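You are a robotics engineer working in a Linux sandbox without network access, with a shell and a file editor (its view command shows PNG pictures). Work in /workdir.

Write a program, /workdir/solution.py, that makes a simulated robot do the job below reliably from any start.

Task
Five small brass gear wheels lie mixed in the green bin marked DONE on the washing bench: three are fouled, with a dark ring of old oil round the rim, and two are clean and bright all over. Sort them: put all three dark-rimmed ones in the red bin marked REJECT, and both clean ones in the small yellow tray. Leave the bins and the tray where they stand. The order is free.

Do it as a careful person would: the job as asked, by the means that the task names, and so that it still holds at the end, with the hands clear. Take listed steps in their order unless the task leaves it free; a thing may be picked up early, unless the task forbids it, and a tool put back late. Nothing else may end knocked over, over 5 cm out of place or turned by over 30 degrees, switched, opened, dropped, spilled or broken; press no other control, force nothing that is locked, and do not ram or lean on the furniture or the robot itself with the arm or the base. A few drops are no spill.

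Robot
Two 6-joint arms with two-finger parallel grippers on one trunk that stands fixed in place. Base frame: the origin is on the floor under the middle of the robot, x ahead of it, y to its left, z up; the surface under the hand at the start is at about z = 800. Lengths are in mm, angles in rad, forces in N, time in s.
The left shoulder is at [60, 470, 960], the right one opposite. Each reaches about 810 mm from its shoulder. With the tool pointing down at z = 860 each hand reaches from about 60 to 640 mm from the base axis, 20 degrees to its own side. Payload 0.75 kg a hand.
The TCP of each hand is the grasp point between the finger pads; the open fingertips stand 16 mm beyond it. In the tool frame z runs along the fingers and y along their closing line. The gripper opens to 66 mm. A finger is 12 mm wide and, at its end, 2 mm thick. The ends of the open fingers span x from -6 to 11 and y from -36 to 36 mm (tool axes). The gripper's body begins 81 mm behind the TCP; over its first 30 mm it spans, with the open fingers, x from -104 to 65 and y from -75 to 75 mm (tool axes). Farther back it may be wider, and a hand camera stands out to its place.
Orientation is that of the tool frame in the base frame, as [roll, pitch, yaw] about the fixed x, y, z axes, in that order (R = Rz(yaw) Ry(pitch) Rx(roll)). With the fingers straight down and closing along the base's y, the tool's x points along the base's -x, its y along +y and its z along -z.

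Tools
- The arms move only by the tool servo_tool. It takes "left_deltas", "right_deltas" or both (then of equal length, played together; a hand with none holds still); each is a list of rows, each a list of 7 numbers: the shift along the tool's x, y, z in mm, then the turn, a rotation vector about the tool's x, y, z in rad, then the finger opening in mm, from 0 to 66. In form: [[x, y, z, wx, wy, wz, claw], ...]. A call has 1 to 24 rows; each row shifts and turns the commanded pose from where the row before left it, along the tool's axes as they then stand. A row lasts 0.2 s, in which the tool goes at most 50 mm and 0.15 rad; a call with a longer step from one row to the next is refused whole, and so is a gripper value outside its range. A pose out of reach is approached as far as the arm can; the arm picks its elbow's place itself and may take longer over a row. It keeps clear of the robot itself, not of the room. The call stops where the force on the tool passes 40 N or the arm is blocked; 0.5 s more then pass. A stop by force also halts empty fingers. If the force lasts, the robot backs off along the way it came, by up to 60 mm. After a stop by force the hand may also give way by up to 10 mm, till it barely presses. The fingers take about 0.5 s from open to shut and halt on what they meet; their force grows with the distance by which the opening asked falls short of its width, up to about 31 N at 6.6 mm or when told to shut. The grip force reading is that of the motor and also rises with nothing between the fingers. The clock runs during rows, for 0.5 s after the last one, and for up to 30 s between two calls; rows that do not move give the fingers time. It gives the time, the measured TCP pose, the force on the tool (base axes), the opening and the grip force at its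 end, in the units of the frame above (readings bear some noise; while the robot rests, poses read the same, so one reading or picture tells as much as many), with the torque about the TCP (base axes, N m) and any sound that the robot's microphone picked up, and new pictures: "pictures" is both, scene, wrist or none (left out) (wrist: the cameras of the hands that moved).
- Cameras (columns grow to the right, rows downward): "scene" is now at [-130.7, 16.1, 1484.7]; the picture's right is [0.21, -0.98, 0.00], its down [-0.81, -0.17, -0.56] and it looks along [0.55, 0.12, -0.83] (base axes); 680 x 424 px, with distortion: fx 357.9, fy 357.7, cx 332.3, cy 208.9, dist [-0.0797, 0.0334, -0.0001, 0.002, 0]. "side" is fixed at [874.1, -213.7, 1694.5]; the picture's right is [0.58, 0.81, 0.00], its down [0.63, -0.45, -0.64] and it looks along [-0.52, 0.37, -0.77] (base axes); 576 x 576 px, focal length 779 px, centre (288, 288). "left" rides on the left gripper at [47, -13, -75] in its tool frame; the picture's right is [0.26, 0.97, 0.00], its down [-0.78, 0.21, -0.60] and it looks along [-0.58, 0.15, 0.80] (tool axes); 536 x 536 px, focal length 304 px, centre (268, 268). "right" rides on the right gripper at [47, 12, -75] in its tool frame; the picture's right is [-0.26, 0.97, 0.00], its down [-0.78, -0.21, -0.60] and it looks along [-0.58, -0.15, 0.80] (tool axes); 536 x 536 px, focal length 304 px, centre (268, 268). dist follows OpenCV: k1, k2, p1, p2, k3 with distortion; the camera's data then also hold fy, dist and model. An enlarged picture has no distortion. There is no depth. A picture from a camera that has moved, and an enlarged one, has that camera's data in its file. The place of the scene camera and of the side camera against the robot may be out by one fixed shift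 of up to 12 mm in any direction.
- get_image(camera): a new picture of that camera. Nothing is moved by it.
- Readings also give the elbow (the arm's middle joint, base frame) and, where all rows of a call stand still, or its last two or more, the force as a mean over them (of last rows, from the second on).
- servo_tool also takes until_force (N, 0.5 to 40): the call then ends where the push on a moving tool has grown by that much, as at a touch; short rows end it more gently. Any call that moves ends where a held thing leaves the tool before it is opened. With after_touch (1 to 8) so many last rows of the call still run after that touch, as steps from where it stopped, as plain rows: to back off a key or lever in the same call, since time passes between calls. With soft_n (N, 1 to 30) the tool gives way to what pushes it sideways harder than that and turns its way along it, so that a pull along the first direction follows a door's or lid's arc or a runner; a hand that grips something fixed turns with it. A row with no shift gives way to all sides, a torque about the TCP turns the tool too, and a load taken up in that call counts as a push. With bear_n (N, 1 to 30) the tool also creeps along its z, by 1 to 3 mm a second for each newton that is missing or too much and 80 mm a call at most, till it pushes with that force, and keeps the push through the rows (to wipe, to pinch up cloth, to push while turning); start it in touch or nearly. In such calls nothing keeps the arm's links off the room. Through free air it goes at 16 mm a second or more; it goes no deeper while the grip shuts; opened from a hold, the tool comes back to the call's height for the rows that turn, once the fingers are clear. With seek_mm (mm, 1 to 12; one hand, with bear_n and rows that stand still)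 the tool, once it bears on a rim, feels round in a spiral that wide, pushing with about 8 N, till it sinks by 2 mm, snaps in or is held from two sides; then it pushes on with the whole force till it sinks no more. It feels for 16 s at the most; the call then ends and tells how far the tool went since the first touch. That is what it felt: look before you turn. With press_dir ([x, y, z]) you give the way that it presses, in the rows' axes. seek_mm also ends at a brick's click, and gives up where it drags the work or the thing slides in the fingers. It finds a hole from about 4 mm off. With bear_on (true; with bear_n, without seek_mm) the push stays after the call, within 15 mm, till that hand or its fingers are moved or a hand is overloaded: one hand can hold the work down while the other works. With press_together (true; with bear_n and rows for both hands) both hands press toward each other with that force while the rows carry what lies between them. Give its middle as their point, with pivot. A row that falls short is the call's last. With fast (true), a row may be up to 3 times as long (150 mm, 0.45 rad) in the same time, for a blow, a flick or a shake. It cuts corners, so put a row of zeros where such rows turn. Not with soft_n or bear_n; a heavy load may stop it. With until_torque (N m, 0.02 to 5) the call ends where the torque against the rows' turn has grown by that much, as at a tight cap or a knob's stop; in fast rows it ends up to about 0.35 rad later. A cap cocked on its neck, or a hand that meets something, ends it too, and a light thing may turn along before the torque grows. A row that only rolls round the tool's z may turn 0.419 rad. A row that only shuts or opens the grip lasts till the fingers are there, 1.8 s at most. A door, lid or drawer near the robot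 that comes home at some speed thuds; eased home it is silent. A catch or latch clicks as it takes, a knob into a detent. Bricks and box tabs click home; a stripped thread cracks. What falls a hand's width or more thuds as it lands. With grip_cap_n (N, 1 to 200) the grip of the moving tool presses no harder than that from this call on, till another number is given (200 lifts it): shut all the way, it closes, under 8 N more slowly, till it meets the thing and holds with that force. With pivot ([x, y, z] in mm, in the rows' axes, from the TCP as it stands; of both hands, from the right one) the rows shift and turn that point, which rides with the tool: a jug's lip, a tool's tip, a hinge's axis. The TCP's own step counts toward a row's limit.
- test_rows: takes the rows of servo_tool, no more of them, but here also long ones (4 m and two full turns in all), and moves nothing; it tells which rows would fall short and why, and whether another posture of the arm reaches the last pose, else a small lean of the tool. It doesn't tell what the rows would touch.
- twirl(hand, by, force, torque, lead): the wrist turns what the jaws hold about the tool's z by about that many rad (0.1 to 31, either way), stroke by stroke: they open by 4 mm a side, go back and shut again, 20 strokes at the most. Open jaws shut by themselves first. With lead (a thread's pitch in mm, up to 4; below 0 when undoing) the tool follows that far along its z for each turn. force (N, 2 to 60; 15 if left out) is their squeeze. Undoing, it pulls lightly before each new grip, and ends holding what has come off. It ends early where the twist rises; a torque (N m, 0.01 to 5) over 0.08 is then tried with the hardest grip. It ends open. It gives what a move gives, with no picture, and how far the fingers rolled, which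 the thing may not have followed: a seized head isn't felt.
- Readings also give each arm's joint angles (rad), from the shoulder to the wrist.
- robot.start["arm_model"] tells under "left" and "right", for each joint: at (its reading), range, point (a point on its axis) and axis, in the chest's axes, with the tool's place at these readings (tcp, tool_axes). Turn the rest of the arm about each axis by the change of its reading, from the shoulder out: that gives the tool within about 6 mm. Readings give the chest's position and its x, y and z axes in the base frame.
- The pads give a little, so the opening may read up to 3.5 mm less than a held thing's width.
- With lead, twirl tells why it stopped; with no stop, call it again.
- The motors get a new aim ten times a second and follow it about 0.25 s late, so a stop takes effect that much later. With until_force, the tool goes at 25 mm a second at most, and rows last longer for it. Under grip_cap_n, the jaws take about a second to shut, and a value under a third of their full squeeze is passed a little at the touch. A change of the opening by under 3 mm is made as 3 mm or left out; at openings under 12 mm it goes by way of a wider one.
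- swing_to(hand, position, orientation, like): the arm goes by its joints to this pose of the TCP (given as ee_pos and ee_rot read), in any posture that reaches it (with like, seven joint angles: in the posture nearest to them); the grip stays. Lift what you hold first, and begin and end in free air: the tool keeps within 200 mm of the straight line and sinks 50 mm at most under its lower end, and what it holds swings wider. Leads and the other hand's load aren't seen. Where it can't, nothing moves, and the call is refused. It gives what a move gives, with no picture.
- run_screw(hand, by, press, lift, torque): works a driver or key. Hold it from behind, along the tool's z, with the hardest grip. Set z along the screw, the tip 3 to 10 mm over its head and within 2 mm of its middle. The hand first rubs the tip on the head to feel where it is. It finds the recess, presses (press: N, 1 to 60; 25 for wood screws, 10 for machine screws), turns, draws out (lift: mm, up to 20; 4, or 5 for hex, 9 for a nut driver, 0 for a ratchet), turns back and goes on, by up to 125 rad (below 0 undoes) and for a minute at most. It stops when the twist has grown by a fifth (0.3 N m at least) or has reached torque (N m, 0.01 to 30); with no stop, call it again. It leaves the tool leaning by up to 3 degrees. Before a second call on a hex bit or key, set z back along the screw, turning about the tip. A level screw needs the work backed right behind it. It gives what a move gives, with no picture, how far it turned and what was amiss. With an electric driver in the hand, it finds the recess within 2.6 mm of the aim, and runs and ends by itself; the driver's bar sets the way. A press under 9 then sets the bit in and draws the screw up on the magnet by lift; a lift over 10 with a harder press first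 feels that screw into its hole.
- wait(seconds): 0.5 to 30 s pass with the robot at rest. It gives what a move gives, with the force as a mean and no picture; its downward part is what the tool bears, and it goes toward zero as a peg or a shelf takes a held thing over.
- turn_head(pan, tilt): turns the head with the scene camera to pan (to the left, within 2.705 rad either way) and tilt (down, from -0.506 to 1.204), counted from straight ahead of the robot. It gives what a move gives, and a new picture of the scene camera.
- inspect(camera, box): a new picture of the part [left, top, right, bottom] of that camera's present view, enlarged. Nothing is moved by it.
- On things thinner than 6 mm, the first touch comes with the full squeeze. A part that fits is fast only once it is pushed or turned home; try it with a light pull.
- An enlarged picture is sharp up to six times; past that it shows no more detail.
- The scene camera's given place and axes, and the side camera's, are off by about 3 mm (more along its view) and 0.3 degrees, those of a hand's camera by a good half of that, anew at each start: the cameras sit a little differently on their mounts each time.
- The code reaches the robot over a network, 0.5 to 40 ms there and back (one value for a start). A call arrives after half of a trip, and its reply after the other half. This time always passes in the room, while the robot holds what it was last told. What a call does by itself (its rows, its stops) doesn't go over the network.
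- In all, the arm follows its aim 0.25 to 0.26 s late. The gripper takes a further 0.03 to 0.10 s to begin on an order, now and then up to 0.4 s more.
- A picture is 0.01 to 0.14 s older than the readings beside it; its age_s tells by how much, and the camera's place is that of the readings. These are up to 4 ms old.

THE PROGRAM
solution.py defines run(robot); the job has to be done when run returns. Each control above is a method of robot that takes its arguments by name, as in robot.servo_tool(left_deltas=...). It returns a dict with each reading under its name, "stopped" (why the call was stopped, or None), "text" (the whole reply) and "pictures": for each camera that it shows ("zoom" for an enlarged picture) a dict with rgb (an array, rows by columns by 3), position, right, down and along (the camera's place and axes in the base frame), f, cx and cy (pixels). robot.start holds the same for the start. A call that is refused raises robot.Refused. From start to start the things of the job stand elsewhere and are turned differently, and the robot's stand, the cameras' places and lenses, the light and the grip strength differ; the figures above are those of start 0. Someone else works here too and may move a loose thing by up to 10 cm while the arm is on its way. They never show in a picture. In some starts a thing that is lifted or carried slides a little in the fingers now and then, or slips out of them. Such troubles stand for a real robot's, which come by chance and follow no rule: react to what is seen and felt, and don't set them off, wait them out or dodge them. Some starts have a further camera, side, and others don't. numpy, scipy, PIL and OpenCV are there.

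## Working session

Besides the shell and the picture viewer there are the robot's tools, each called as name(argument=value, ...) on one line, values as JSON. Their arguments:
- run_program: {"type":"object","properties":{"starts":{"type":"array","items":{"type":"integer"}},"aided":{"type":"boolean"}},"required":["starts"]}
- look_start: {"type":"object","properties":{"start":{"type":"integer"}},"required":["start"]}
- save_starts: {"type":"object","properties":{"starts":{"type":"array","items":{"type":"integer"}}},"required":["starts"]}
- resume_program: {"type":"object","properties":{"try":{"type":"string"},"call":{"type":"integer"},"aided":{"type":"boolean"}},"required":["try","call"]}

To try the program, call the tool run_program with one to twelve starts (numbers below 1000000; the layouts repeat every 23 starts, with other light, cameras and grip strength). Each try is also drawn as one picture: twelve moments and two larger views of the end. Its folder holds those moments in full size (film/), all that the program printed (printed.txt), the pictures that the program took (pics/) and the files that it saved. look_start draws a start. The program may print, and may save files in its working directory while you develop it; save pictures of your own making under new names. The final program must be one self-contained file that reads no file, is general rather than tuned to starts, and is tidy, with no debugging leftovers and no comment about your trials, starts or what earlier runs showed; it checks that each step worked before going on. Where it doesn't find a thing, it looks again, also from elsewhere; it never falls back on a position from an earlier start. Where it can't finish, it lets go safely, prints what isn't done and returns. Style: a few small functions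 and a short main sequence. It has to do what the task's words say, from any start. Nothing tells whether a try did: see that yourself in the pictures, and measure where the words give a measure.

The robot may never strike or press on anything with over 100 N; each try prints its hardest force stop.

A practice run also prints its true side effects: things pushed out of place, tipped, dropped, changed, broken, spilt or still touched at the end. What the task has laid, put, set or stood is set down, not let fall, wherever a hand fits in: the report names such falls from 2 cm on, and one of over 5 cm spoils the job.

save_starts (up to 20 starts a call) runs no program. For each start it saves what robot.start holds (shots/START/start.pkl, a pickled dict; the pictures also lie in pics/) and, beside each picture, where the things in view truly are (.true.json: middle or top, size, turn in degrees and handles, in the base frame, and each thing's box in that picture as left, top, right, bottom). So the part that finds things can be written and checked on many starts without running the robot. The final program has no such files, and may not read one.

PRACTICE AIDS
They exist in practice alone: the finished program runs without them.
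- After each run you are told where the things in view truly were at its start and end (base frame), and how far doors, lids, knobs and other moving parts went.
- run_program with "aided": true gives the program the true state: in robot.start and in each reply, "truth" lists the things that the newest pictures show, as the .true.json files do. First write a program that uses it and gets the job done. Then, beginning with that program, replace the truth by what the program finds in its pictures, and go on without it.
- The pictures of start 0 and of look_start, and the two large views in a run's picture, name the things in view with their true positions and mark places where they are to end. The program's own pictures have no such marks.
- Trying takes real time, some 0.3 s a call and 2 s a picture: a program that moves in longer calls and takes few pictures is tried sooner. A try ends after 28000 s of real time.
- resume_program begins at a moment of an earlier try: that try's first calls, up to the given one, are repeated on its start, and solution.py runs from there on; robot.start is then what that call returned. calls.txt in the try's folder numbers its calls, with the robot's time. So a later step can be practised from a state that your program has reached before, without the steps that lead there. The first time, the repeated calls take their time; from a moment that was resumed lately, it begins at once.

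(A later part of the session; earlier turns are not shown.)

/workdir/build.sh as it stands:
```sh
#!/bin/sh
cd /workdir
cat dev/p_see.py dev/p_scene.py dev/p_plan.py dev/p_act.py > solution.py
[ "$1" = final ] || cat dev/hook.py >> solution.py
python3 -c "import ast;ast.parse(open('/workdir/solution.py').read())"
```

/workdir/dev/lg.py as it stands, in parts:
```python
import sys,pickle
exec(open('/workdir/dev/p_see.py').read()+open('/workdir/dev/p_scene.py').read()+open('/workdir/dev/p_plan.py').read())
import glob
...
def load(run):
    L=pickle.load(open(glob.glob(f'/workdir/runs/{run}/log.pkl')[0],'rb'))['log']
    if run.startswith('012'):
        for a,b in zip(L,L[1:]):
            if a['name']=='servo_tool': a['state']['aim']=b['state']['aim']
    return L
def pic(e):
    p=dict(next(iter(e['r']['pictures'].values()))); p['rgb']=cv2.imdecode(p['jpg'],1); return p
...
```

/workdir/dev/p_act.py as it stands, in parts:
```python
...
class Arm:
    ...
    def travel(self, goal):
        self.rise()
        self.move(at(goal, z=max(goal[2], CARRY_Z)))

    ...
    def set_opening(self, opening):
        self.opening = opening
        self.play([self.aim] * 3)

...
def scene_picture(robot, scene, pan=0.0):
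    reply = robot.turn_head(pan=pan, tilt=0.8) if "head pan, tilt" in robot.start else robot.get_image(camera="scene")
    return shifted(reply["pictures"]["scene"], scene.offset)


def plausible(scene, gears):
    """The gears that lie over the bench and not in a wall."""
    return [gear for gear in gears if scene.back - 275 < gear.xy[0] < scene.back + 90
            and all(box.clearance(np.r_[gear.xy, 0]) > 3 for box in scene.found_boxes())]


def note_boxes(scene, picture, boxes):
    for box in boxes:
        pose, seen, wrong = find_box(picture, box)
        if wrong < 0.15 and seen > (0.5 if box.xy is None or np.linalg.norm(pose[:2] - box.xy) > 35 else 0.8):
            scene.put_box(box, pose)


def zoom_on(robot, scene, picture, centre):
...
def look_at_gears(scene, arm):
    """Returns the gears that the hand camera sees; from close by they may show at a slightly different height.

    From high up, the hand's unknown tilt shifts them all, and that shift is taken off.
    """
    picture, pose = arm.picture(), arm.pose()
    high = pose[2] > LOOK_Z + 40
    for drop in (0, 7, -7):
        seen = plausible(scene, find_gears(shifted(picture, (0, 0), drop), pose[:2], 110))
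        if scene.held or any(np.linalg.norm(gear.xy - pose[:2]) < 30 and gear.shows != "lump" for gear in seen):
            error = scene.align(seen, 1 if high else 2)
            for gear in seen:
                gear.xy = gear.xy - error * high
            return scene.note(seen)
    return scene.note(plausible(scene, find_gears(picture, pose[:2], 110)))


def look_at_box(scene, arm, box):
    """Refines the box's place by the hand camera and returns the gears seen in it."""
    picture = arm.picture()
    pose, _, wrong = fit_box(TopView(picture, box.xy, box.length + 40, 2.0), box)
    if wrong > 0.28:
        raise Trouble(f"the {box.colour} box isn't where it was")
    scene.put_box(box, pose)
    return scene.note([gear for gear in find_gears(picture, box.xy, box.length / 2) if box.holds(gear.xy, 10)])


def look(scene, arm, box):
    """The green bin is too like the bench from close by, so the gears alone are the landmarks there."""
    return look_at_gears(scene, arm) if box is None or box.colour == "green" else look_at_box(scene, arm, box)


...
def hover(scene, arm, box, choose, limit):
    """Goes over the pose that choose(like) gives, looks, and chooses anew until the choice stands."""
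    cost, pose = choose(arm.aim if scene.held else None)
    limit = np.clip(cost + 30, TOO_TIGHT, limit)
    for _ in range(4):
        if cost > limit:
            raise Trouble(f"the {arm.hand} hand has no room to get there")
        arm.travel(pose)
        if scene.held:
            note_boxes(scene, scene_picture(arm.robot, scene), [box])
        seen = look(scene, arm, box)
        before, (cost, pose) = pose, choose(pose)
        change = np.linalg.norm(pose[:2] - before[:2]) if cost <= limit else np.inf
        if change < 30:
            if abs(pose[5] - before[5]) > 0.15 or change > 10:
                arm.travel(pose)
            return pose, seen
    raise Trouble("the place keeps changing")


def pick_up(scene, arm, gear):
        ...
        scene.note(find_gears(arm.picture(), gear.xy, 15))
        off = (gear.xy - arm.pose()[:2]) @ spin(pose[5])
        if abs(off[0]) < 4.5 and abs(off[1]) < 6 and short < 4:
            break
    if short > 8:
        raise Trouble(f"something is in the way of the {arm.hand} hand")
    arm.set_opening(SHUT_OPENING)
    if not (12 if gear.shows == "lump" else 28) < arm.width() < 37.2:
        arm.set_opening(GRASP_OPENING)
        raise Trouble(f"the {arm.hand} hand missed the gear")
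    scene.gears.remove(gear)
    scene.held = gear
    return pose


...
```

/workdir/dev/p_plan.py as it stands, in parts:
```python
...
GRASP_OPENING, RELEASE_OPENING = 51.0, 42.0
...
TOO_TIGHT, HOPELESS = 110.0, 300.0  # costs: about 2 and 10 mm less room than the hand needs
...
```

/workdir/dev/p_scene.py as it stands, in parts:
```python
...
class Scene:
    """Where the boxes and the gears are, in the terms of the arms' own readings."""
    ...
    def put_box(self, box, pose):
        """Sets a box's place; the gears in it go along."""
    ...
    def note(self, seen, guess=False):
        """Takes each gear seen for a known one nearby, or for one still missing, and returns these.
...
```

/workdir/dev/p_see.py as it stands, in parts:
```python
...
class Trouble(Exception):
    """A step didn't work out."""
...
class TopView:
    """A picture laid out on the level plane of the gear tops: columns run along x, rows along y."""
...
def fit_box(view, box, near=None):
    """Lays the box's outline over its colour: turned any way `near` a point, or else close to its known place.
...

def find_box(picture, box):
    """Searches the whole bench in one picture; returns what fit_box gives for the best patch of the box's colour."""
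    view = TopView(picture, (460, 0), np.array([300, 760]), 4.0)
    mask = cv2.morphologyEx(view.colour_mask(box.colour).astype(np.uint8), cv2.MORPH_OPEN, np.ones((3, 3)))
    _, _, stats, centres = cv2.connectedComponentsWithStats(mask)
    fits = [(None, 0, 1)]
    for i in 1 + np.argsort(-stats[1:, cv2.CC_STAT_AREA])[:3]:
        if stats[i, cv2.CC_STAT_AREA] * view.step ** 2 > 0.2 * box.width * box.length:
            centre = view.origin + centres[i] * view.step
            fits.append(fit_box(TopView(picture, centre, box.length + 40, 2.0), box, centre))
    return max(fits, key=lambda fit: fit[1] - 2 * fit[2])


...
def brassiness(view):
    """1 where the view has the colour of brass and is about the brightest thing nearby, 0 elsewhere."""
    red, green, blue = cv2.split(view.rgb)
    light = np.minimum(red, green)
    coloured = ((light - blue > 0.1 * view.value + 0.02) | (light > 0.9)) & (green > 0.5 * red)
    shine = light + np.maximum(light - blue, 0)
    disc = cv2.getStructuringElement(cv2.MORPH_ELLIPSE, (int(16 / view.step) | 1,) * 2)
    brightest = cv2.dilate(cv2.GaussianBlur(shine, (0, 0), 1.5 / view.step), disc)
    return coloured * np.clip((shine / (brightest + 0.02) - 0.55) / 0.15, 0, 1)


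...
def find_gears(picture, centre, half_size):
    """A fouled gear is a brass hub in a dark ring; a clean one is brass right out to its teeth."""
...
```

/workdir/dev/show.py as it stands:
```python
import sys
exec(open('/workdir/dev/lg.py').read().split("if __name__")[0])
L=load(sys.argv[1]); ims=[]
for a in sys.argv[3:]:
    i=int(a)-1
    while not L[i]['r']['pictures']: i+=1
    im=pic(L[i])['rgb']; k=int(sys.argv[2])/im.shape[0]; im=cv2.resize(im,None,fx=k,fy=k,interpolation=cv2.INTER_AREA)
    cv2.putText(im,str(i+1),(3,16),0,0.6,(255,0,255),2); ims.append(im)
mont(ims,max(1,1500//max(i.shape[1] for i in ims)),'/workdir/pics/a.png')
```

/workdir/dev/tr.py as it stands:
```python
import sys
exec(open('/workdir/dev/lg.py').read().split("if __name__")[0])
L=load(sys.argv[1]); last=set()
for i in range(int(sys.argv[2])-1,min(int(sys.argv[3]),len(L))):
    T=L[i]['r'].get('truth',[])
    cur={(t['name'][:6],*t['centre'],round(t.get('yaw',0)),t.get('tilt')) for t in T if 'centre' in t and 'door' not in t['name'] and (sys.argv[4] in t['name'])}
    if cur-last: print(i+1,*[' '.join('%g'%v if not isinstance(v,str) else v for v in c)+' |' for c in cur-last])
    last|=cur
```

```bash
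cd /workdir && cat > dev/t_jump.py <<'EOF'
# scene-camera box fits while a gear is held
import sys
exec(open('/workdir/dev/lg.py').read().split("if __name__")[0])
for run in sorted(glob.glob('/workdir/runs/'+sys.argv[1])):
    run=run.split('/')[-1]; L=load(run)
    for i,e in enumerate(L[:-1]):
        if 'hover' in e['where'] and 'scene_picture' in e['where']:
            a,b=e['state'],L[i+1]['state']
            for k in a['boxes']:
                d=np.array(b['boxes'][k])-a['boxes'][k]; per=90 if k=='yellow' else 360
                turn=(np.degrees(d[2])+per/2)%per-per/2
                if np.linalg.norm(d[:2])>float(sys.argv[2]) or abs(turn)>12:
                    sc=Scene(); box=sc.boxes[k]; box.xy=np.array(a['boxes'][k][:2]); box.yaw=a['boxes'][k][2]
                    p=pic(e); p['position']=p['position']+np.r_[a['offset'],0]
                    g=find_box(p,box); l=fit_box(TopView(p,box.xy,box.length+40,2.0),box)
                    print(run,i+1,k,d[:2].round(),round(turn),'global seen %.2f wrong %.2f'%g[1:],'local seen %.2f wrong %.2f'%l[1:],(l[0][:2]-box.xy).round())
EOF
python3 dev/t_jump.py '01*' 22; python3 dev/show.py 013_start46 424 294
```

```text
010_start17 72 red [-5.  7.] -175 global seen 0.96 wrong 0.02 local seen 0.96 wrong 0.03 [-5.  9.]
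010_start17 80 red [-4.  8.] -178 global seen 0.95 wrong 0.02 local seen 0.94 wrong 0.03 [-3.  4.]
010_start25 140 green [80. -1.] 178 global seen 0.59 wrong 0.07 local seen 0.56 wrong 0.09 [2. 2.]
010_start25 143 green [-77.   1.] -178 global seen 0.90 wrong 0.04 local seen 0.89 wrong 0.14 [-14.  -1.]
012_start46 221 green [186. -44.] -83 global seen 0.80 wrong 0.08 local seen 0.46 wrong 0.37 [ 25. -16.]
013_start46 294 green [86. -2.] 180 global seen 0.57 wrong 0.09 local seen 0.58 wrong 0.10 [-2. -2.]
013_start46 297 green [-87.   1.] -180 global seen 0.92 wrong 0.04 local seen 0.88 wrong 0.13 [-14.  -1.]
```

View /workdir/pics/a.png

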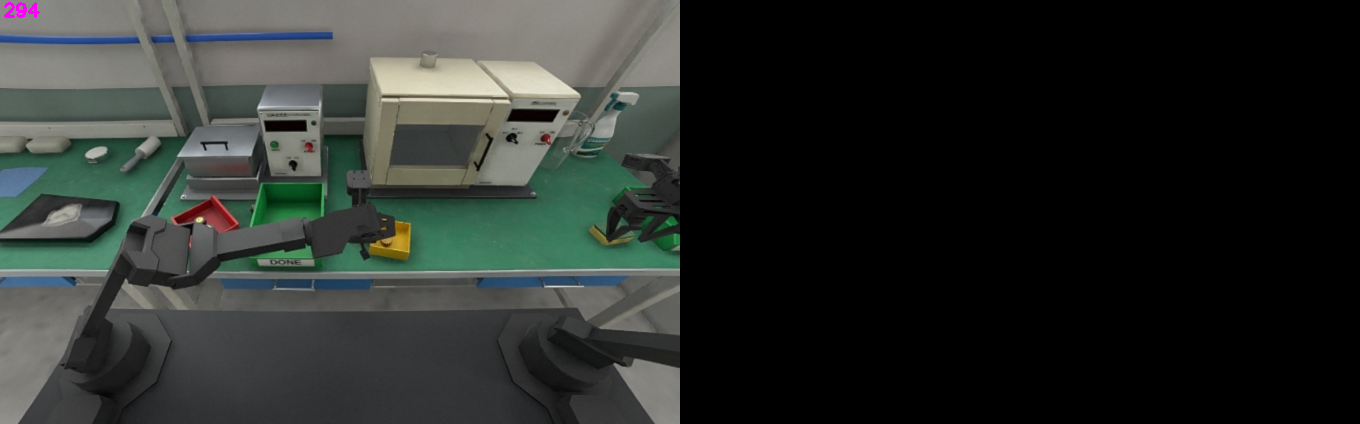

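```bash
cd /workdir && python3 - <<'EOF'
def sub(path, old, new):
    s=open(path).read(); assert s.count(old)==1,(path,old,s.count(old)); open(path,'w').write(s.replace(old,new))
sub('dev/p_see.py','''def find_box(picture, box):''','''def refit_box(picture, box):
    return fit_box(TopView(picture, box.xy, box.length + 40, 2.0), box)


def find_box(picture, box):''')
sub('dev/p_see.py','''| (light > 0.9))''','''| (light > 0.8))''')
sub('dev/p_act.py','''def note_boxes(scene, picture, boxes):
    for box in boxes:
        pose, seen, wrong = find_box(picture, box)
        if wrong < 0.15 and seen > (0.5 if box.xy is None or np.linalg.norm(pose[:2] - box.xy) > 35 else 0.8):
            scene.put_box(box, pose)
''','''def note_boxes(scene, picture, boxes):
    """A box that is partly hidden gets a new place only if the picture speaks against its old one."""
    for box in boxes:
        pose, seen, wrong = find_box(picture, box)
        if wrong < 0.15 and seen > 0.5 and (seen > 0.8 or box.xy is None or refit_box(picture, box)[2] > wrong + 0.08):
            scene.put_box(box, pose)
''')
sub('dev/p_act.py','''    pose, _, wrong = fit_box(TopView(picture, box.xy, box.length + 40, 2.0), box)
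''','''    pose, _, wrong = refit_box(picture, box)
''')
sub('dev/p_act.py','''    return scene.note(plausible(scene, find_gears(picture, pose[:2], 110)))
''','''    seen = plausible(scene, find_gears(picture, pose[:2], 110))
    glimpsed = [gear for gear, lump in product(scene.gears, seen) if high and np.linalg.norm(gear.xy - lump.xy) < 20]
    return scene.note(seen) + glimpsed
''')
sub('dev/p_act.py','''    From high up, the hand's unknown tilt shifts them all, and that shift is taken off.
''','''    From high up, the hand's unknown tilt shifts them all, and that shift is taken off; and a gear that mirrors a
    wall and shows as a mere lump counts as still there.
''')
sub('dev/p_act.py','''        arm.set_opening(GRASP_OPENING)
        raise Trouble(f"the {arm.hand} hand missed the gear")
''','''        gear.shows = "lump"
        arm.set_opening(GRASP_OPENING)
        raise Trouble(f"the {arm.hand} hand missed the gear")
''')
sub('dev/p_act.py','''    """Goes over the pose that choose(like) gives, looks, and chooses anew until the choice stands."""
    cost, pose = choose(arm.aim if scene.held else None)
    limit = np.clip(cost + 30, TOO_TIGHT, limit)
    for _ in range(4):
        if cost > limit:
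            raise Trouble(f"the {arm.hand} hand has no room to get there")
        arm.travel(pose)
        if scene.held:
            note_boxes(scene, scene_picture(arm.robot, scene), [box])
        seen = look(scene, arm, box)
        before, (cost, pose) = pose, choose(pose)
        change = np.linalg.norm(pose[:2] - before[:2]) if cost <= limit else np.inf
        if change < 30:
            if abs(pose[5] - before[5]) > 0.15 or change > 10:
                arm.travel(pose)
            return pose, seen
    raise Trouble("the place keeps changing")
''','''    """Goes over the pose that choose(like) gives, looks and chooses anew; after a big change it looks again."""
    cost, pose = choose(arm.aim if scene.held else None)
    limit, change = np.clip(cost + 30, TOO_TIGHT, limit), np.inf
    for _ in range(3):
        if cost > limit or change < 30:
            break
        arm.travel(pose)
        if scene.held:
            note_boxes(scene, scene_picture(arm.robot, scene), [box])
        seen = look(scene, arm, box)
        before, (cost, pose) = pose, choose(pose)
        change = np.linalg.norm(pose[:2] - before[:2]) if cost <= limit else np.inf
    if cost > limit:
        raise Trouble(f"the {arm.hand} hand has no room to get there")
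    if abs(pose[5] - before[5]) > 0.15 or change > 10:
        arm.travel(pose)
    return pose, seen
''')
EOF
python3 dev/lg.py 013_start46 360 436 | grep -v 'park' | cut -c1-150 | tail -42; python3 dev/tr.py 013_start46 100 440 pinion | grep -v '812\|811' | tail -12 | cut -c1-200
```

```text
392 inspect take_stock/survey/zoom_on
393 inspect take_stock/survey/zoom_on
394 inspect take_stock/survey/zoom_on
395 inspect take_stock/survey/zoom_on
396 r take_stock/peek/travel n15 aim[ 419. -128.  988.] [ 0.  0. 44.] s550 err[ 4. -4.  4.] F[-18. -18.  -9.] 27 w66.1
397 get_image take_stock/peek/picture
398 r take_stock/peek/travel n8 aim[ 410. -362.  988.] [ 0.  0. 17.] s437 err[ 3.  4. -6.] F[17.  6.  3.] 18 w66.1
399 get_image take_stock/peek/picture
400 r take_stock/peek/travel n8 aim[ 410. -587.  988.] [  0.   0. -19.] s439 err[-5.  3. -2.] F[-15.   6.  -6.] 17 w66.1
401 get_image take_stock/peek/picture
403 l pick_up/hover/travel n20 aim[533. 245. 958.] [ 22. -30. 129.] s380 err[-61.  81.   7.] F[-11.   3.   1.] 12 w50.8
404 get_image pick_up/hover/look/look_at_gears/picture
405 l pick_up/hover/travel n24 aim[542. 248. 958.] [ 26.  -5. -31.] s424 err[-64.  12.   8.] F[-11.   8.  -4.] 14 w50.8
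406 l pick_up/hover/travel n17 aim[549. 249. 958.] [  28.   13. -143.] s472 err[-73. -34.   8.] F[-11.  11.  -2.] 15 w50.8
407 l pick_up n7 aim[549. 249. 854.] [  28.   13. -143.] s470 err[-18.  -9.  11.] F[-8.  5.  3.] 10 w50.8
408 get_image pick_up/look/look_at_gears/picture
409 l pick_up n3 aim[549. 249. 833.] [  28.   13. -143.] s474 err[-7. -6.  9.] F[-13.   6.   3.] 14 w50.8
410 get_image pick_up/look/look_at_gears/picture
411 l pick_up/lower n3 aim[548. 251. 808.] [  28.   13. -143.] s471 err[ 5. -6. 25.] F[-9.  4. 17.] 20 w51.1
412 l pick_up/lower n1 aim[540. 253. 796.] [  28.   13. -143.] s464 err[14. -6. 37.] F[ 7. -7. 25.] 27 w51.1
413 get_image pick_up/picture
414 l pick_up n4 aim[549. 249. 854.] [  28.   13. -143.] s470 err[-15.  -5. -11.] F[ 8. -6. -7.] 12 w50.8
415 get_image pick_up/look/look_at_gears/picture
416 l pick_up n3 aim[549. 249. 833.] [  28.   13. -143.] s474 err[-6. -3.  7.] F[-12.   8.   4.] 15 w50.8
417 get_image pick_up/look/look_at_gears/picture
418 l pick_up/lower n3 aim[547. 248. 808.] [  28.   13. -143.] s473 err[ 7. -4. 26.] F[-6.  4. 17.] 18 w50.2
419 l pick_up/lower n1 aim[538. 251. 796.] [  28.   13. -143.] s463 err[18. -6. 37.] F[17. -9. 21.] 28 w49.7
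420 get_image pick_up/picture
421 l pick_up n4 aim[549. 249. 854.] [  28.   13. -143.] s470 err[-16.  -5. -10.] F[12. -7. -7.] 16 w50.8
422 get_image pick_up/look/look_at_gears/picture
423 l pick_up n3 aim[549. 249. 833.] [  28.   13. -143.] s474 err[-5. -3.  7.] F[-13.   8.   4.] 16 w50.8
424 get_image pick_up/look/look_at_gears/picture
425 l pick_up/lower n3 aim[547. 248. 808.] [  28.   13. -143.] s472 err[ 7. -5. 25.] F[-2.  2. 14.] 14 w50.2
426 l pick_up/lower n1 aim[538. 252. 796.] [  28.   13. -143.] s462 err[17. -8. 37.] F[ 17. -11.  20.] 28 w49.7
427 get_image pick_up/picture
430 turn_head take_stock/survey/scene_picture
431 inspect take_stock/survey/zoom_on
432 inspect take_stock/survey/zoom_on
433 inspect take_stock/survey/zoom_on
434 turn_head take_stock/survey/scene_picture
435 inspect take_stock/survey/zoom_on
436 inspect take_stock/survey/zoom_on
356 brass  413 -195 814 74 11 |
411 oily p 536 252 818 132 89 |
412 oily p 537 253 818 131 85 |
414 oily p 525 260 818 147 90 |
415 oily p 524 260 818 147 90 |
416 oily p 522 261 818 147 90 |
418 oily p 526 261 818 149 86 |
419 oily p 527 261 819 151 81 |
421 oily p 520 263 818 146 90 |
425 oily p 523 262 818 150 87 |
426 oily p 525 262 819 155 83 |
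428 oily p 514 266 818 151 90 |
```

```bash
cd /workdir && ./build.sh && head -30 dev/t_det.py && timeout 560 python3 dev/t_det.py 2>&1 | tail -15
```

```text
import sys
exec(open('/workdir/dev/lg.py').read().split("if __name__")[0])
ims=[]; N={}
def tile(p,xy,txt):
    im=(TopView(p,xy,40,0.6).rgb*255).astype(np.uint8); cv2.putText(im,txt,(2,12),0,0.42,(255,0,255),1); ims.append(im)
for run in sys.argv[1:]:
    L=load(run); rec=[]
    for i,e in enumerate(L):
        if not e['r']['pictures'] or e['name']=='turn_head' or e['args'].get('camera')=='scene' and e['name']=='get_image': continue
        p=pic(e); T=[t for t in e['r'].get('truth',[]) if 'pinion' in t['name'] and 'centre' in t]
        if e['name']=='inspect':
            c=p['position']+p['along']*(819-p['position'][2])/p['along'][2]; c=c[:2]; half=160; kind='z'
            key=(tuple(c.round(-1)),tuple(tuple(t['centre']) for t in T))
            if key in rec: continue
            rec.append(key)
        else:
            h=next(iter(e['r']['pictures'])); c=e['state']['aim'][h][:2]; half=100; z=e['state']['aim'][h][2]; kind='h' if z>900 else 'l' if z>835 else 'b'
            if e['state']['load'][h]:
                q=e['state']['aim'][h][:3]; held=[t for t in T if t['centre'][2]>822]
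                if held: q=np.array(held[0]['centre'])
                p['rgb']=cv2.circle(p['rgb'].copy(),tuple(map(int,project(p,q))),int(p['f']*27/np.linalg.norm(q-p['position'])),(0,0,0),-1)
        F=find_gears(p,c,half)
        same=lambda g,t: np.linalg.norm(g.xy-t['centre'][:2])<28 and (t['name'][0]=='o')==(g.kind=='fouled')
        for g in F:
            if not any(same(g,t) for t in T): tile(p,g.xy,f'{run[9:]}:{i+1}{kind} FALSE {g.kind[0]}')
        for t in T:
            if t['centre'][2]<822 and np.abs(t['centre'][:2]-c).max()<(half-10 if kind=='z' else 25):
                uv=project(p,np.array(t['centre'])); H,W=p['rgb'].shape[:2]
                if not(15<uv[0]<W-15 and 15<uv[1]<H-15): continue
                ok=any(same(g,t) for g in F); N.setdefault(kind,[]).append(ok)
0 {}
```

```bash
cd /workdir && tail -5 dev/t_det.py; sed -i 's/if not any(same(g,t) for t in T): tile/if g.shows!="lump" and not any(same(g,t) for t in T): tile/; s/ok=any(same(g,t) for g in F)/ok=any(same(g,t) for g in F if g.shows!="lump")/' dev/t_det.py; timeout 570 python3 dev/t_det.py $(ls runs | grep '^013') 2>&1 | tail -15
```

```text
                if not(15<uv[0]<W-15 and 15<uv[1]<H-15): continue
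                ok=any(same(g,t) for g in F); N.setdefault(kind,[]).append(ok)
                if not ok: tile(p,np.array(t['centre'][:2]),f'{run[9:]}:{i+1}{kind} miss {t["name"][0]}')
print(len(ims),{k:(sum(v),len(v)) for k,v in N.items()})
if ims: mont(ims[:45],9,'/workdir/pics/a.png')
116 {'z': (98, 113), 'h': (87, 105), 'l': (56, 70), 'b': (50, 75)}
```

View /workdir/pics/a.png

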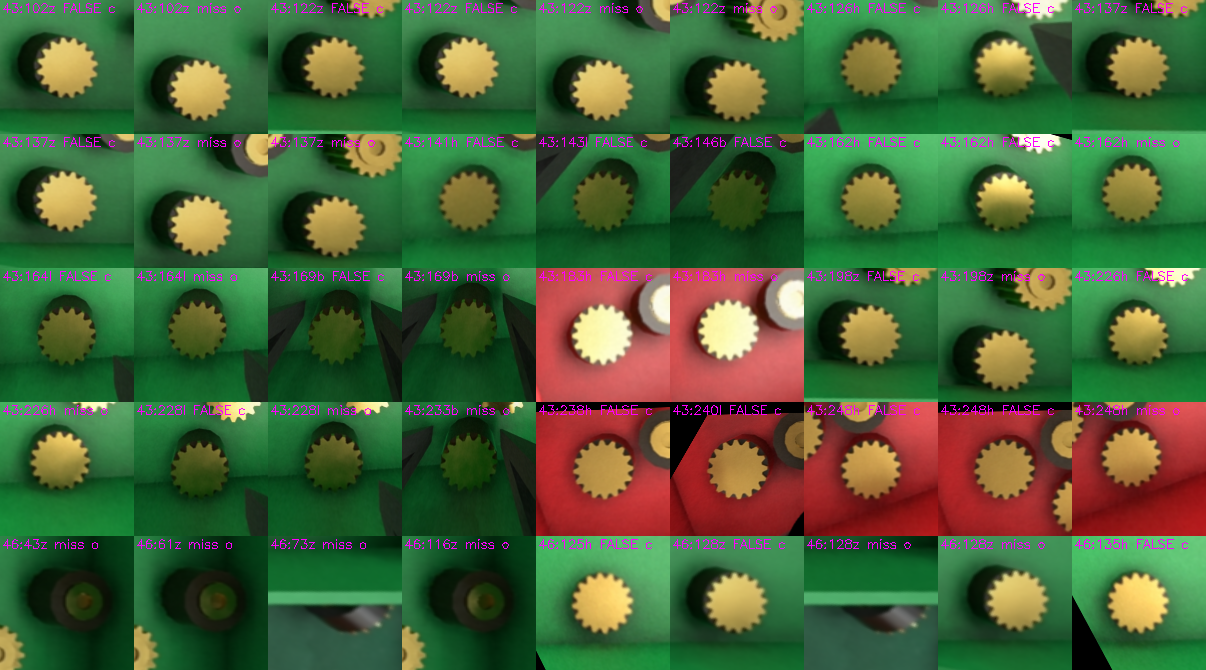

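run_program(starts=[61,62,63,64,65,66,67,68,69,70,71,72], aided=true)

```text
start 61: the program ran to its end; ended at 292 s after 180 calls; force stops 0; side effects: none; picture: runs/014_start61/film.png
truly, at the start (base frame, mm): oily pinion middle [455.0, -151.0, 812.0], turned 90.0 degrees; inspection reject bin top [399.0, 107.0, 804.0], turned 129.0 degrees; oily pinion middle [405.0, -121.0, 812.0], turned 90.0 degrees; oily pinion middle [505.0, -181.0, 812.0], turned 90.0 degrees; brass pinion middle [405.0, -181.0, 812.0], turned 90.0 degrees; first kit tray top [449.0, -411.0, 803.0], turned 107.0 degrees; brass pinion middle [505.0, -121.0, 812.0], turned 90.0 degrees; parts bin middle [399.0, 107.0, 835.0], turned 129.0 degrees; parts bin middle [455.0, -151.0, 845.0], turned -90.0 degrees; drying cabinet door middle [628.0, -311.0, 1000.0], turned to 0.0 degrees (shut 0.0, open 110.0); kit tray middle [449.0, -411.0, 820.0], turned 105.0 degrees; ultrasonic cleaner power switch middle [686.0, 80.0, 957.0], turned to 0.0 degrees (shut 0.0, open 90.0); washing bench first drawer middle [498.0, 120.0, 676.0], slid to 0.0 (shut 0.0, open 331.0); drying heat dial middle [636.0, -555.0, 1025.0], turned to 0.0 degrees (shut 0.0, open 120.0); wash time dial middle [686.0, 140.0, 882.0], turned to 0.0 degrees (shut 0.0, open 60.0)
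truly, at the end (base frame, mm): oily pinion middle [353.0, 76.0, 812.0], turned 15.0 degrees; inspection reject bin top [397.0, 110.0, 804.0], turned 129.0 degrees; oily pinion middle [382.0, 110.0, 812.0], turned -120.0 degrees; oily pinion middle [426.0, 144.0, 812.0], turned 55.0 degrees; brass pinion middle [427.0, -437.0, 811.0], turned 63.0 degrees; first kit tray top [448.0, -411.0, 803.0], turned 107.0 degrees; brass pinion middle [458.0, -404.0, 811.0], turned 51.0 degrees; kit tray middle [448.0, -411.0, 820.0], turned 106.0 degrees; drying heat dial middle [636.0, -555.0, 1025.0], turned to 0.0 degrees (shut 0.0, open 120.0); drying cabinet power switch middle [636.0, -665.0, 1025.0], turned to 0.0 degrees (shut 0.0, open 90.0); sponge middle [430.0, -880.0, 816.0]
truly, parts that move: drying cabinet door turns from 0 (shut) to 110 (open) degrees: 0 at the start, 0 to 0 on the way, 0 at the end; ultrasonic cleaner power switch turns from 0 (shut) to 90 (open) degrees: 0 at the start, 0 to 0 on the way, 0 at the end; washing bench first drawer slides from 0 (shut) to 331 (open) mm: 0 at the start, 0 to 0 on the way, 0 at the end; drying heat dial turns from 0 (shut) to 120 (open) degrees: 0 at the start, 0 to 0 on the way, 0 at the end; wash time dial turns from 0 (shut) to 60 (open) degrees: 0 at the start, 0 to 0 on the way, 0 at the end; drying cabinet power switch turns from 0 (shut) to 90 (open) degrees: 0 at the start, 0 to 0 on the way, 0 at the end; wash button slides from 0 (shut) to 4 (open) mm: -0 at the start, -0 to -0 on the way, -0 at the end; washing bench second drawer slides from 0 (shut) to 331 (open) mm: 0 at the start, 0 to 0 on the way, 0 at the end
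6 right clean [ 408. -181.] -> yellow 
Trouble: the clean gear has moved.
17 right clean [ 499. -119.] -> yellow 
39 right fouled [ 402. -117.] -> red 
   STOP call 50 stopped in row 7 (right hand): the held thing left the tool; the commanded pose is now the measured one
Trouble: the gear slipped out of the right hand.
56 right fouled [ 451. -146.] -> red 
77 right fouled [ 393. -122.] -> red 
100 right clean [ 468. -210.] -> yellow 
124 right fouled [ 500. -181.] -> green [483.  24.]
147 left fouled [473.  31.] -> red 
Done: 3 of 3 fouled gears are in the red box.
Done: 2 of 2 clean gears are in the yellow box.

start 62: the program ran to its end; ended at 210 s after 149 calls; force stops 0; side effects: none; picture: runs/014_start62/film.png
truly, at the start (base frame, mm): oily pinion middle [455.0, -214.0, 812.0], turned 90.0 degrees; inspection reject bin top [399.0, 73.0, 804.0], turned 44.0 degrees; oily pinion middle [405.0, -184.0, 812.0], turned 90.0 degrees; oily pinion middle [505.0, -244.0, 812.0], turned 90.0 degrees; brass pinion middle [405.0, -244.0, 812.0], turned 90.0 degrees; first kit tray top [502.0, -508.0, 803.0], turned 180.0 degrees; brass pinion middle [505.0, -184.0, 812.0], turned 90.0 degrees; drying cabinet door middle [628.0, -361.0, 1000.0], turned to 0.0 degrees (shut 0.0, open 110.0); parts bin middle [455.0, -214.0, 845.0], turned -90.0 degrees; kit tray middle [502.0, -508.0, 820.0], turned 178.0 degrees; drying heat dial middle [636.0, -605.0, 1025.0], turned to 0.0 degrees (shut 0.0, open 120.0); cleaner lid middle [738.0, 340.0, 953.0], turned to -0.0 degrees (shut 0.0, open 100.0)
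truly, at the end (base frame, mm): oily pinion middle [383.0, 92.0, 812.0], turned 143.0 degrees; inspection reject bin top [394.0, 67.0, 804.0], turned 44.0 degrees; oily pinion middle [418.0, 28.0, 812.0], turned 14.0 degrees; oily pinion middle [382.0, 54.0, 812.0], turned -162.0 degrees; brass pinion middle [481.0, -506.0, 811.0], turned 50.0 degrees; first kit tray top [502.0, -508.0, 803.0], turned 180.0 degrees; brass pinion middle [518.0, -506.0, 811.0], turned 146.0 degrees; kit tray middle [502.0, -508.0, 820.0], turned 178.0 degrees; drying heat dial middle [636.0, -605.0, 1025.0], turned to 0.0 degrees (shut 0.0, open 120.0); drying cabinet power switch middle [636.0, -715.0, 1025.0], turned to 0.0 degrees (shut 0.0, open 90.0); side panel middle [505.0, 840.0, 815.0], turned -90.0 degrees
truly, parts that move: drying cabinet door turns from 0 (shut) to 110 (open) degrees: 0 at the start, 0 to 0 on the way, 0 at the end; drying heat dial turns from 0 (shut) to 120 (open) degrees: 0 at the start, 0 to 0 on the way, 0 at the end; cleaner lid turns from 0 (shut) to 100 (open) degrees: -0 at the start, -0 to -0 on the way, -0 at the end; drying cabinet power switch turns from 0 (shut) to 90 (open) degrees: 0 at the start, 0 to 0 on the way, 0 at the end; ultrasonic cleaner power switch turns from 0 (shut) to 90 (open) degrees: 0 at the start, 0 to 0 on the way, 0 at the end; wash time dial turns from 0 (shut) to 60 (open) degrees: 0 at the start, 0 to 0 on the way, 0 at the end; washing bench first drawer slides from 0 (shut) to 331 (open) mm: 0 at the start, 0 to 0 on the way, 0 at the end; washing bench second drawer slides from 0 (shut) to 331 (open) mm: 0 at the start, 0 to 0 on the way, 0 at the end
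6 right clean [ 417. -238.] -> yellow 
30 right fouled [ 405. -179.] -> red 
52 right fouled [ 452. -208.] -> red 
Trouble: the fouled gear isn't seen where it was set down.
82 right clean [ 503. -178.] -> yellow 
Trouble: the right hand missed the gear.
99 right fouled [ 506. -239.] -> red 
125 right clean [ 424. -153.] -> yellow 
Done: 3 of 3 fouled gears are in the red box.
Done: 2 of 2 clean gears are in the yellow box.

start 63: the program ran to its end; ended at 218 s after 160 calls; force stops 0; side effects: none; picture: runs/014_start63/film.png
truly, at the start (base frame, mm): oily pinion middle [455.0, -218.0, 812.0], turned 90.0 degrees; inspection reject bin top [431.0, 55.0, 804.0], turned -164.0 degrees; oily pinion middle [405.0, -188.0, 812.0], turned 90.0 degrees; oily pinion middle [505.0, -248.0, 812.0], turned 90.0 degrees; brass pinion middle [405.0, -248.0, 812.0], turned 90.0 degrees; first kit tray top [516.0, -458.0, 803.0], turned 113.0 degrees; brass pinion middle [505.0, -188.0, 812.0], turned 90.0 degrees; parts bin middle [431.0, 55.0, 835.0], turned -164.0 degrees; parts bin middle [455.0, -218.0, 845.0], turned -90.0 degrees; drying cabinet door middle [628.0, -361.0, 1000.0], turned to 0.0 degrees (shut 0.0, open 110.0); kit tray middle [516.0, -458.0, 820.0], turned 111.0 degrees; ultrasonic cleaner power switch middle [686.0, 30.0, 957.0], turned to 0.0 degrees (shut 0.0, open 90.0); wash button middle [692.0, 145.0, 962.0], slid to -0.0 (shut 0.0, open 4.0); drying heat dial middle [636.0, -605.0, 1025.0], turned to 0.0 degrees (shut 0.0, open 120.0); washing bench first drawer middle [498.0, 70.0, 676.0], slid to 0.0 (shut 0.0, open 331.0); wash time dial middle [686.0, 90.0, 882.0], turned to 0.0 degrees (shut 0.0, open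 60.0)
truly, at the end (base frame, mm): oily pinion middle [380.0, 51.0, 812.0], turned 106.0 degrees; inspection reject bin top [420.0, 50.0, 804.0], turned -162.0 degrees; oily pinion middle [434.0, -7.0, 812.0], turned 89.0 degrees; oily pinion middle [430.0, 51.0, 812.0], turned -133.0 degrees; brass pinion middle [500.0, -461.0, 811.0], turned 56.0 degrees; first kit tray top [515.0, -458.0, 803.0], turned 113.0 degrees; brass pinion middle [529.0, -438.0, 811.0], turned 79.0 degrees; kit tray middle [515.0, -458.0, 820.0], turned 112.0 degrees; drying heat dial middle [636.0, -605.0, 1025.0], turned to 0.0 degrees (shut 0.0, open 120.0); drying cabinet power switch middle [636.0, -715.0, 1025.0], turned to 0.0 degrees (shut 0.0, open 90.0); side panel middle [505.0, 840.0, 815.0], turned -90.0 degrees
truly, parts that move: drying cabinet door turns from 0 (shut) to 110 (open) degrees: 0 at the start, 0 to 0 on the way, 0 at the end; ultrasonic cleaner power switch turns from 0 (shut) to 90 (open) degrees: 0 at the start, 0 to 0 on the way, 0 at the end; wash button slides from 0 (shut) to 4 (open) mm: -0 at the start, -0 to -0 on the way, -0 at the end; drying heat dial turns from 0 (shut) to 120 (open) degrees: 0 at the start, 0 to 0 on the way, 0 at the end; washing bench first drawer slides from 0 (shut) to 331 (open) mm: 0 at the start, 0 to 0 on the way, 0 at the end; wash time dial turns from 0 (shut) to 60 (open) degrees: 0 at the start, 0 to 0 on the way, 0 at the end; drying cabinet power switch turns from 0 (shut) to 90 (open) degrees: 0 at the start, 0 to 0 on the way, 0 at the end; washing bench second drawer slides from 0 (shut) to 331 (open) mm: 0 at the start, 0 to 0 on the way, 0 at the end
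6 right clean [ 402. -253.] -> yellow 
27 right fouled [ 408. -196.] -> red 
52 right fouled [ 444. -232.] -> red 
80 right fouled [ 498. -260.] -> red 
Trouble: something is in the way of the right hand.
103 right clean [ 496. -197.] -> yellow 
Trouble: the clean gear isn't seen where it was set down.
130 right fouled [ 485. -267.] -> red 
Done: 3 of 3 fouled gears are in the red box.
Done: 2 of 2 clean gears are in the yellow box.

start 64: the program ran to its end; ended at 273 s after 179 calls; force stops 0; side effects: none; picture: runs/014_start64/film.png
truly, at the start (base frame, mm): oily pinion middle [505.0, -102.0, 812.0], turned 90.0 degrees; inspection reject bin top [430.0, 150.0, 804.0], turned -180.0 degrees; oily pinion middle [455.0, -72.0, 812.0], turned 90.0 degrees; oily pinion middle [555.0, -132.0, 812.0], turned 90.0 degrees; brass pinion middle [455.0, -132.0, 812.0], turned 90.0 degrees; first kit tray top [516.0, -381.0, 803.0], turned 146.0 degrees; brass pinion middle [555.0, -72.0, 812.0], turned 90.0 degrees; parts bin middle [430.0, 150.0, 835.0], turned -180.0 degrees; kit tray middle [516.0, -381.0, 820.0], turned 144.0 degrees; parts bin middle [505.0, -102.0, 845.0], turned -90.0 degrees; drying cabinet door middle [678.0, -311.0, 1000.0], turned to 0.0 degrees (shut 0.0, open 110.0)
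truly, at the end (base frame, mm): oily pinion middle [419.0, 206.0, 812.0], turned 47.0 degrees; inspection reject bin top [429.0, 151.0, 804.0], turned -180.0 degrees; oily pinion middle [424.0, 157.0, 812.0], turned 11.0 degrees; oily pinion middle [413.0, 110.0, 812.0], turned 47.0 degrees; brass pinion middle [526.0, -363.0, 811.0], turned 75.0 degrees; first kit tray top [516.0, -381.0, 803.0], turned 146.0 degrees; brass pinion middle [501.0, -398.0, 811.0], turned -95.0 degrees; kit tray middle [516.0, -381.0, 820.0], turned 144.0 degrees; sponge middle [480.0, -880.0, 816.0]
truly, parts that move: drying cabinet door turns from 0 (shut) to 110 (open) degrees: 0 at the start, 0 to 0 on the way, 0 at the end; ultrasonic cleaner power switch turns from 0 (shut) to 90 (open) degrees: 0 at the start, 0 to 0 on the way, 0 at the end; washing bench first drawer slides from 0 (shut) to 331 (open) mm: 0 at the start, 0 to 0 on the way, 0 at the end; wash time dial turns from 0 (shut) to 60 (open) degrees: 0 at the start, 0 to 0 on the way, 0 at the end; wash button slides from 0 (shut) to 4 (open) mm: -0 at the start, -0 to -0 on the way, -0 at the end; drying heat dial turns from 0 (shut) to 120 (open) degrees: 0 at the start, 0 to 0 on the way, 0 at the end; drying cabinet power switch turns from 0 (shut) to 90 (open) degrees: 0 at the start, 0 to 0 on the way, 0 at the end; washing bench second drawer slides from 0 (shut) to 331 (open) mm: 0 at the start, 0 to 0 on the way, 0 at the end
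6 right clean [ 450. -127.] -> yellow 
29 right clean [551. -66.] -> yellow 
54 left fouled [452. -65.] -> red 
85 right fouled [506. -95.] -> green [435. -72.]
105 left fouled [432. -80.] -> red 
126 right fouled [ 556. -123.] -> green [436. -72.]
149 left fouled [435. -71.] -> red 
Done: 3 of 3 fouled gears are in the red box.
Done: 2 of 2 clean gears are in the yellow box.

start 65: the program ran to its end; ended at 242 s after 169 calls; force stops 0; side effects: none; picture: runs/014_start65/film.png
truly, at the start (base frame, mm): oily pinion middle [405.0, -201.0, 812.0], turned 90.0 degrees; inspection reject bin top [396.0, 15.0, 804.0], turned 99.0 degrees; oily pinion middle [355.0, -171.0, 812.0], turned 90.0 degrees; oily pinion middle [455.0, -231.0, 812.0], turned 90.0 degrees; brass pinion middle [355.0, -231.0, 812.0], turned 90.0 degrees; first kit tray top [472.0, -487.0, 803.0], turned -166.0 degrees; brass pinion middle [455.0, -171.0, 812.0], turned 90.0 degrees; drying heat dial middle [586.0, -555.0, 1025.0], turned to 0.0 degrees (shut 0.0, open 120.0); drying cabinet door middle [578.0, -311.0, 1000.0], turned to 0.0 degrees (shut 0.0, open 110.0); cleaner lid middle [688.0, 390.0, 953.0], turned to -0.0 degrees (shut 0.0, open 100.0); kit tray middle [472.0, -487.0, 820.0], turned -167.0 degrees; drying cabinet power switch middle [586.0, -665.0, 1025.0], turned to 0.0 degrees (shut 0.0, open 90.0); wash button middle [642.0, 195.0, 962.0], slid to -0.0 (shut 0.0, open 4.0); parts bin middle [405.0, -201.0, 845.0], turned -90.0 degrees
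truly, at the end (base frame, mm): oily pinion middle [339.0, 2.0, 812.0], turned 105.0 degrees; inspection reject bin top [395.0, 13.0, 804.0], turned 99.0 degrees; oily pinion middle [428.0, 19.0, 812.0], turned -35.0 degrees; oily pinion middle [384.0, 11.0, 812.0], turned 163.0 degrees; brass pinion middle [454.0, -488.0, 811.0], turned -9.0 degrees; first kit tray top [472.0, -487.0, 803.0], turned -166.0 degrees; brass pinion middle [494.0, -475.0, 811.0], turned 81.0 degrees; kit tray middle [472.0, -487.0, 820.0], turned -167.0 degrees; drying heat dial middle [586.0, -555.0, 1025.0], turned to 0.0 degrees (shut 0.0, open 120.0); drying cabinet power switch middle [586.0, -665.0, 1025.0], turned to 0.0 degrees (shut 0.0, open 90.0); sponge middle [380.0, -880.0, 816.0]; side panel middle [455.0, 890.0, 815.0], turned -90.0 degrees
truly, parts that move: drying heat dial turns from 0 (shut) to 120 (open) degrees: 0 at the start, 0 to 0 on the way, 0 at the end; drying cabinet door turns from 0 (shut) to 110 (open) degrees: 0 at the start, 0 to 0 on the way, 0 at the end; cleaner lid turns from 0 (shut) to 100 (open) degrees: -0 at the start, -0 to -0 on the way, -0 at the end; drying cabinet power switch turns from 0 (shut) to 90 (open) degrees: 0 at the start, 0 to 0 on the way, 0 at the end; wash button slides from 0 (shut) to 4 (open) mm: -0 at the start, -0 to -0 on the way, -0 at the end; ultrasonic cleaner power switch turns from 0 (shut) to 90 (open) degrees: 0 at the start, 0 to 0 on the way, 0 at the end; washing bench first drawer slides from 0 (shut) to 331 (open) mm: 0 at the start, 0 to 0 on the way, 0 at the end; wash time dial turns from 0 (shut) to 60 (open) degrees: 0 at the start, 0 to 0 on the way, 0 at the end
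6 right fouled [ 363. -160.] -> red 
Trouble: the fouled gear has moved.
17 right fouled [ 405. -208.] -> red 
41 right fouled [ 455. -237.] -> red 
65 right clean [ 354. -228.] -> yellow 
87 right fouled [ 377. -144.] -> red 
   STOP call 99 stopped in row 6 (right hand): the held thing left the tool; the commanded pose is now the measured one
Trouble: the gear slipped out of the right hand.
105 right fouled [ 361. -159.] -> red 
   STOP call 115 stopped in row 6 (right hand): the held thing left the tool; the commanded pose is now the measured one
Trouble: the gear slipped out of the right hand.
121 right fouled [ 357. -169.] -> red 
143 right clean [ 454. -178.] -> yellow 
Done: 3 of 3 fouled gears are in the red box.
Done: 2 of 2 clean gears are in the yellow box.

start 66: the program ran to its end; ended at 222 s after 147 calls; force stops 0; side effects: none; picture: runs/014_start66/film.png
truly, at the start (base frame, mm): oily pinion middle [455.0, 62.0, 812.0], turned 90.0 degrees; inspection reject bin top [470.0, 293.0, 804.0], turned 72.0 degrees; oily pinion middle [405.0, 92.0, 812.0], turned 90.0 degrees; oily pinion middle [505.0, 32.0, 812.0], turned 90.0 degrees; brass pinion middle [405.0, 32.0, 812.0], turned 90.0 degrees; first kit tray top [420.0, -158.0, 803.0], turned -180.0 degrees; brass pinion middle [505.0, 92.0, 812.0], turned 90.0 degrees; kit tray middle [420.0, -158.0, 820.0], turned 179.0 degrees; parts bin middle [455.0, 62.0, 845.0], turned -90.0 degrees; parts bin middle [470.0, 293.0, 835.0], turned 72.0 degrees; wash button middle [692.0, 195.0, 962.0], slid to -0.0 (shut 0.0, open 4.0); ultrasonic cleaner power switch middle [686.0, 80.0, 957.0], turned to 0.0 degrees (shut 0.0, open 90.0); drying cabinet door middle [628.0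, -311.0, 1000.0], turned to 0.0 degrees (shut 0.0, open 110.0); wash time dial middle [686.0, 140.0, 882.0], turned to 0.0 degrees (shut 0.0, open 60.0)
truly, at the end (base frame, mm): oily pinion middle [418.0, 306.0, 812.0], turned 72.0 degrees; inspection reject bin top [470.0, 293.0, 804.0], turned 72.0 degrees; oily pinion middle [459.0, 287.0, 812.0], turned 87.0 degrees; oily pinion middle [474.0, 319.0, 812.0], turned -137.0 degrees; brass pinion middle [414.0, -139.0, 811.0], turned 84.0 degrees; first kit tray top [420.0, -158.0, 803.0], turned -180.0 degrees; brass pinion middle [418.0, -183.0, 811.0], turned -32.0 degrees; drying heat dial middle [637.0, -555.0, 1025.0], turned to 0.0 degrees (shut 0.0, open 120.0); drying cabinet power switch middle [636.0, -665.0, 1025.0], turned to 0.0 degrees (shut 0.0, open 90.0); sponge middle [430.0, -880.0, 816.0]
truly, parts that move: wash button slides from 0 (shut) to 4 (open) mm: -0 at the start, -0 to -0 on the way, -0 at the end; ultrasonic cleaner power switch turns from 0 (shut) to 90 (open) degrees: 0 at the start, 0 to 0 on the way, 0 at the end; drying cabinet door turns from 0 (shut) to 110 (open) degrees: 0 at the start, 0 to 0 on the way, 0 at the end; wash time dial turns from 0 (shut) to 60 (open) degrees: 0 at the start, 0 to 0 on the way, 0 at the end; drying heat dial turns from 0 (shut) to 120 (open) degrees: 0 at the start, 0 to 0 on the way, 0 at the end; drying cabinet power switch turns from 0 (shut) to 90 (open) degrees: 0 at the start, 0 to 0 on the way, 0 at the end; washing bench first drawer slides from 0 (shut) to 331 (open) mm: 0 at the start, 0 to 0 on the way, 0 at the end; cleaner lid turns from 0 (shut) to 100 (open) degrees: -0 at the start, -0 to -0 on the way, -0 at the end
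6 left fouled [420.  91.] -> red 
32 left fouled [454.  62.] -> red 
53 left fouled [506.  32.] -> red 
74 right clean [406.  35.] -> yellow 
94 left clean [510.  93.] -> green [380.  36.]
117 right clean [378.  40.] -> yellow 
Done: 3 of 3 fouled gears are in the red box.
Done: 2 of 2 clean gears are in the yellow box.

start 67: the program ran to its end; ended at 198 s after 140 calls; force stops 0; side effects: none; picture: runs/014_start67/film.png
truly, at the start (base frame, mm): oily pinion middle [405.0, -88.0, 812.0], turned 90.0 degrees; inspection reject bin top [373.0, 165.0, 804.0], turned -85.0 degrees; oily pinion middle [355.0, -58.0, 812.0], turned 90.0 degrees; oily pinion middle [455.0, -118.0, 812.0], turned 90.0 degrees; brass pinion middle [355.0, -118.0, 812.0], turned 90.0 degrees; first kit tray top [446.0, -269.0, 803.0], turned -103.0 degrees; brass pinion middle [455.0, -58.0, 812.0], turned 90.0 degrees; parts bin middle [373.0, 165.0, 835.0], turned -85.0 degrees; parts bin middle [405.0, -88.0, 845.0], turned -90.0 degrees; drying cabinet door middle [578.0, -261.0, 1000.0], turned to 0.0 degrees (shut 0.0, open 110.0); kit tray middle [446.0, -269.0, 820.0], turned -105.0 degrees; ultrasonic cleaner power switch middle [636.0, 130.0, 957.0], turned to 0.0 degrees (shut 0.0, open 90.0); wash time dial middle [636.0, 190.0, 882.0], turned to 0.0 degrees (shut 0.0, open 60.0); wash button middle [642.0, 245.0, 962.0], slid to -0.0 (shut 0.0, open 4.0); drying heat dial middle [586.0, -505.0, 1025.0], turned to 0.0 degrees (shut 0.0, open 120.0); washing bench first drawer middle [448.0, 170.0, 676.0], slid to 0.0 (shut 0.0, open 331.0)
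truly, at the end (base frame, mm): oily pinion middle [420.0, 175.0, 812.0], turned 153.0 degrees; inspection reject bin top [373.0, 166.0, 804.0], turned -86.0 degrees; oily pinion middle [372.0, 167.0, 812.0], turned 96.0 degrees; oily pinion middle [323.0, 170.0, 812.0], turned 132.0 degrees; brass pinion middle [438.0, -278.0, 811.0], turned 83.0 degrees; first kit tray top [445.0, -269.0, 803.0], turned -103.0 degrees; brass pinion middle [458.0, -241.0, 811.0], turned 104.0 degrees; drying cabinet power switch middle [586.0, -615.0, 1025.0], turned to 0.0 degrees (shut 0.0, open 90.0); sponge middle [380.0, -830.0, 816.0]; drying heat dial middle [586.0, -505.0, 1025.0], turned to 0.0 degrees (shut 0.0, open 120.0); washing bench second drawer middle [448.0, -670.0, 676.0], slid to 0.0 (shut 0.0, open 331.0)
truly, parts that move: drying cabinet door turns from 0 (shut) to 110 (open) degrees: 0 at the start, 0 to 0 on the way, 0 at the end; ultrasonic cleaner power switch turns from 0 (shut) to 90 (open) degrees: 0 at the start, 0 to 0 on the way, 0 at the end; wash time dial turns from 0 (shut) to 60 (open) degrees: 0 at the start, 0 to 0 on the way, 0 at the end; wash button slides from 0 (shut) to 4 (open) mm: -0 at the start, -0 to -0 on the way, -0 at the end; drying heat dial turns from 0 (shut) to 120 (open) degrees: 0 at the start, 0 to 0 on the way, 0 at the end; washing bench first drawer slides from 0 (shut) to 331 (open) mm: 0 at the start, 0 to 0 on the way, 0 at the end; drying cabinet power switch turns from 0 (shut) to 90 (open) degrees: 0 at the start, 0 to 0 on the way, 0 at the end; washing bench second drawer slides from 0 (shut) to 331 (open) mm: 0 at the start, 0 to 0 on the way, 0 at the end
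6 right clean [ 351. -122.] -> yellow 
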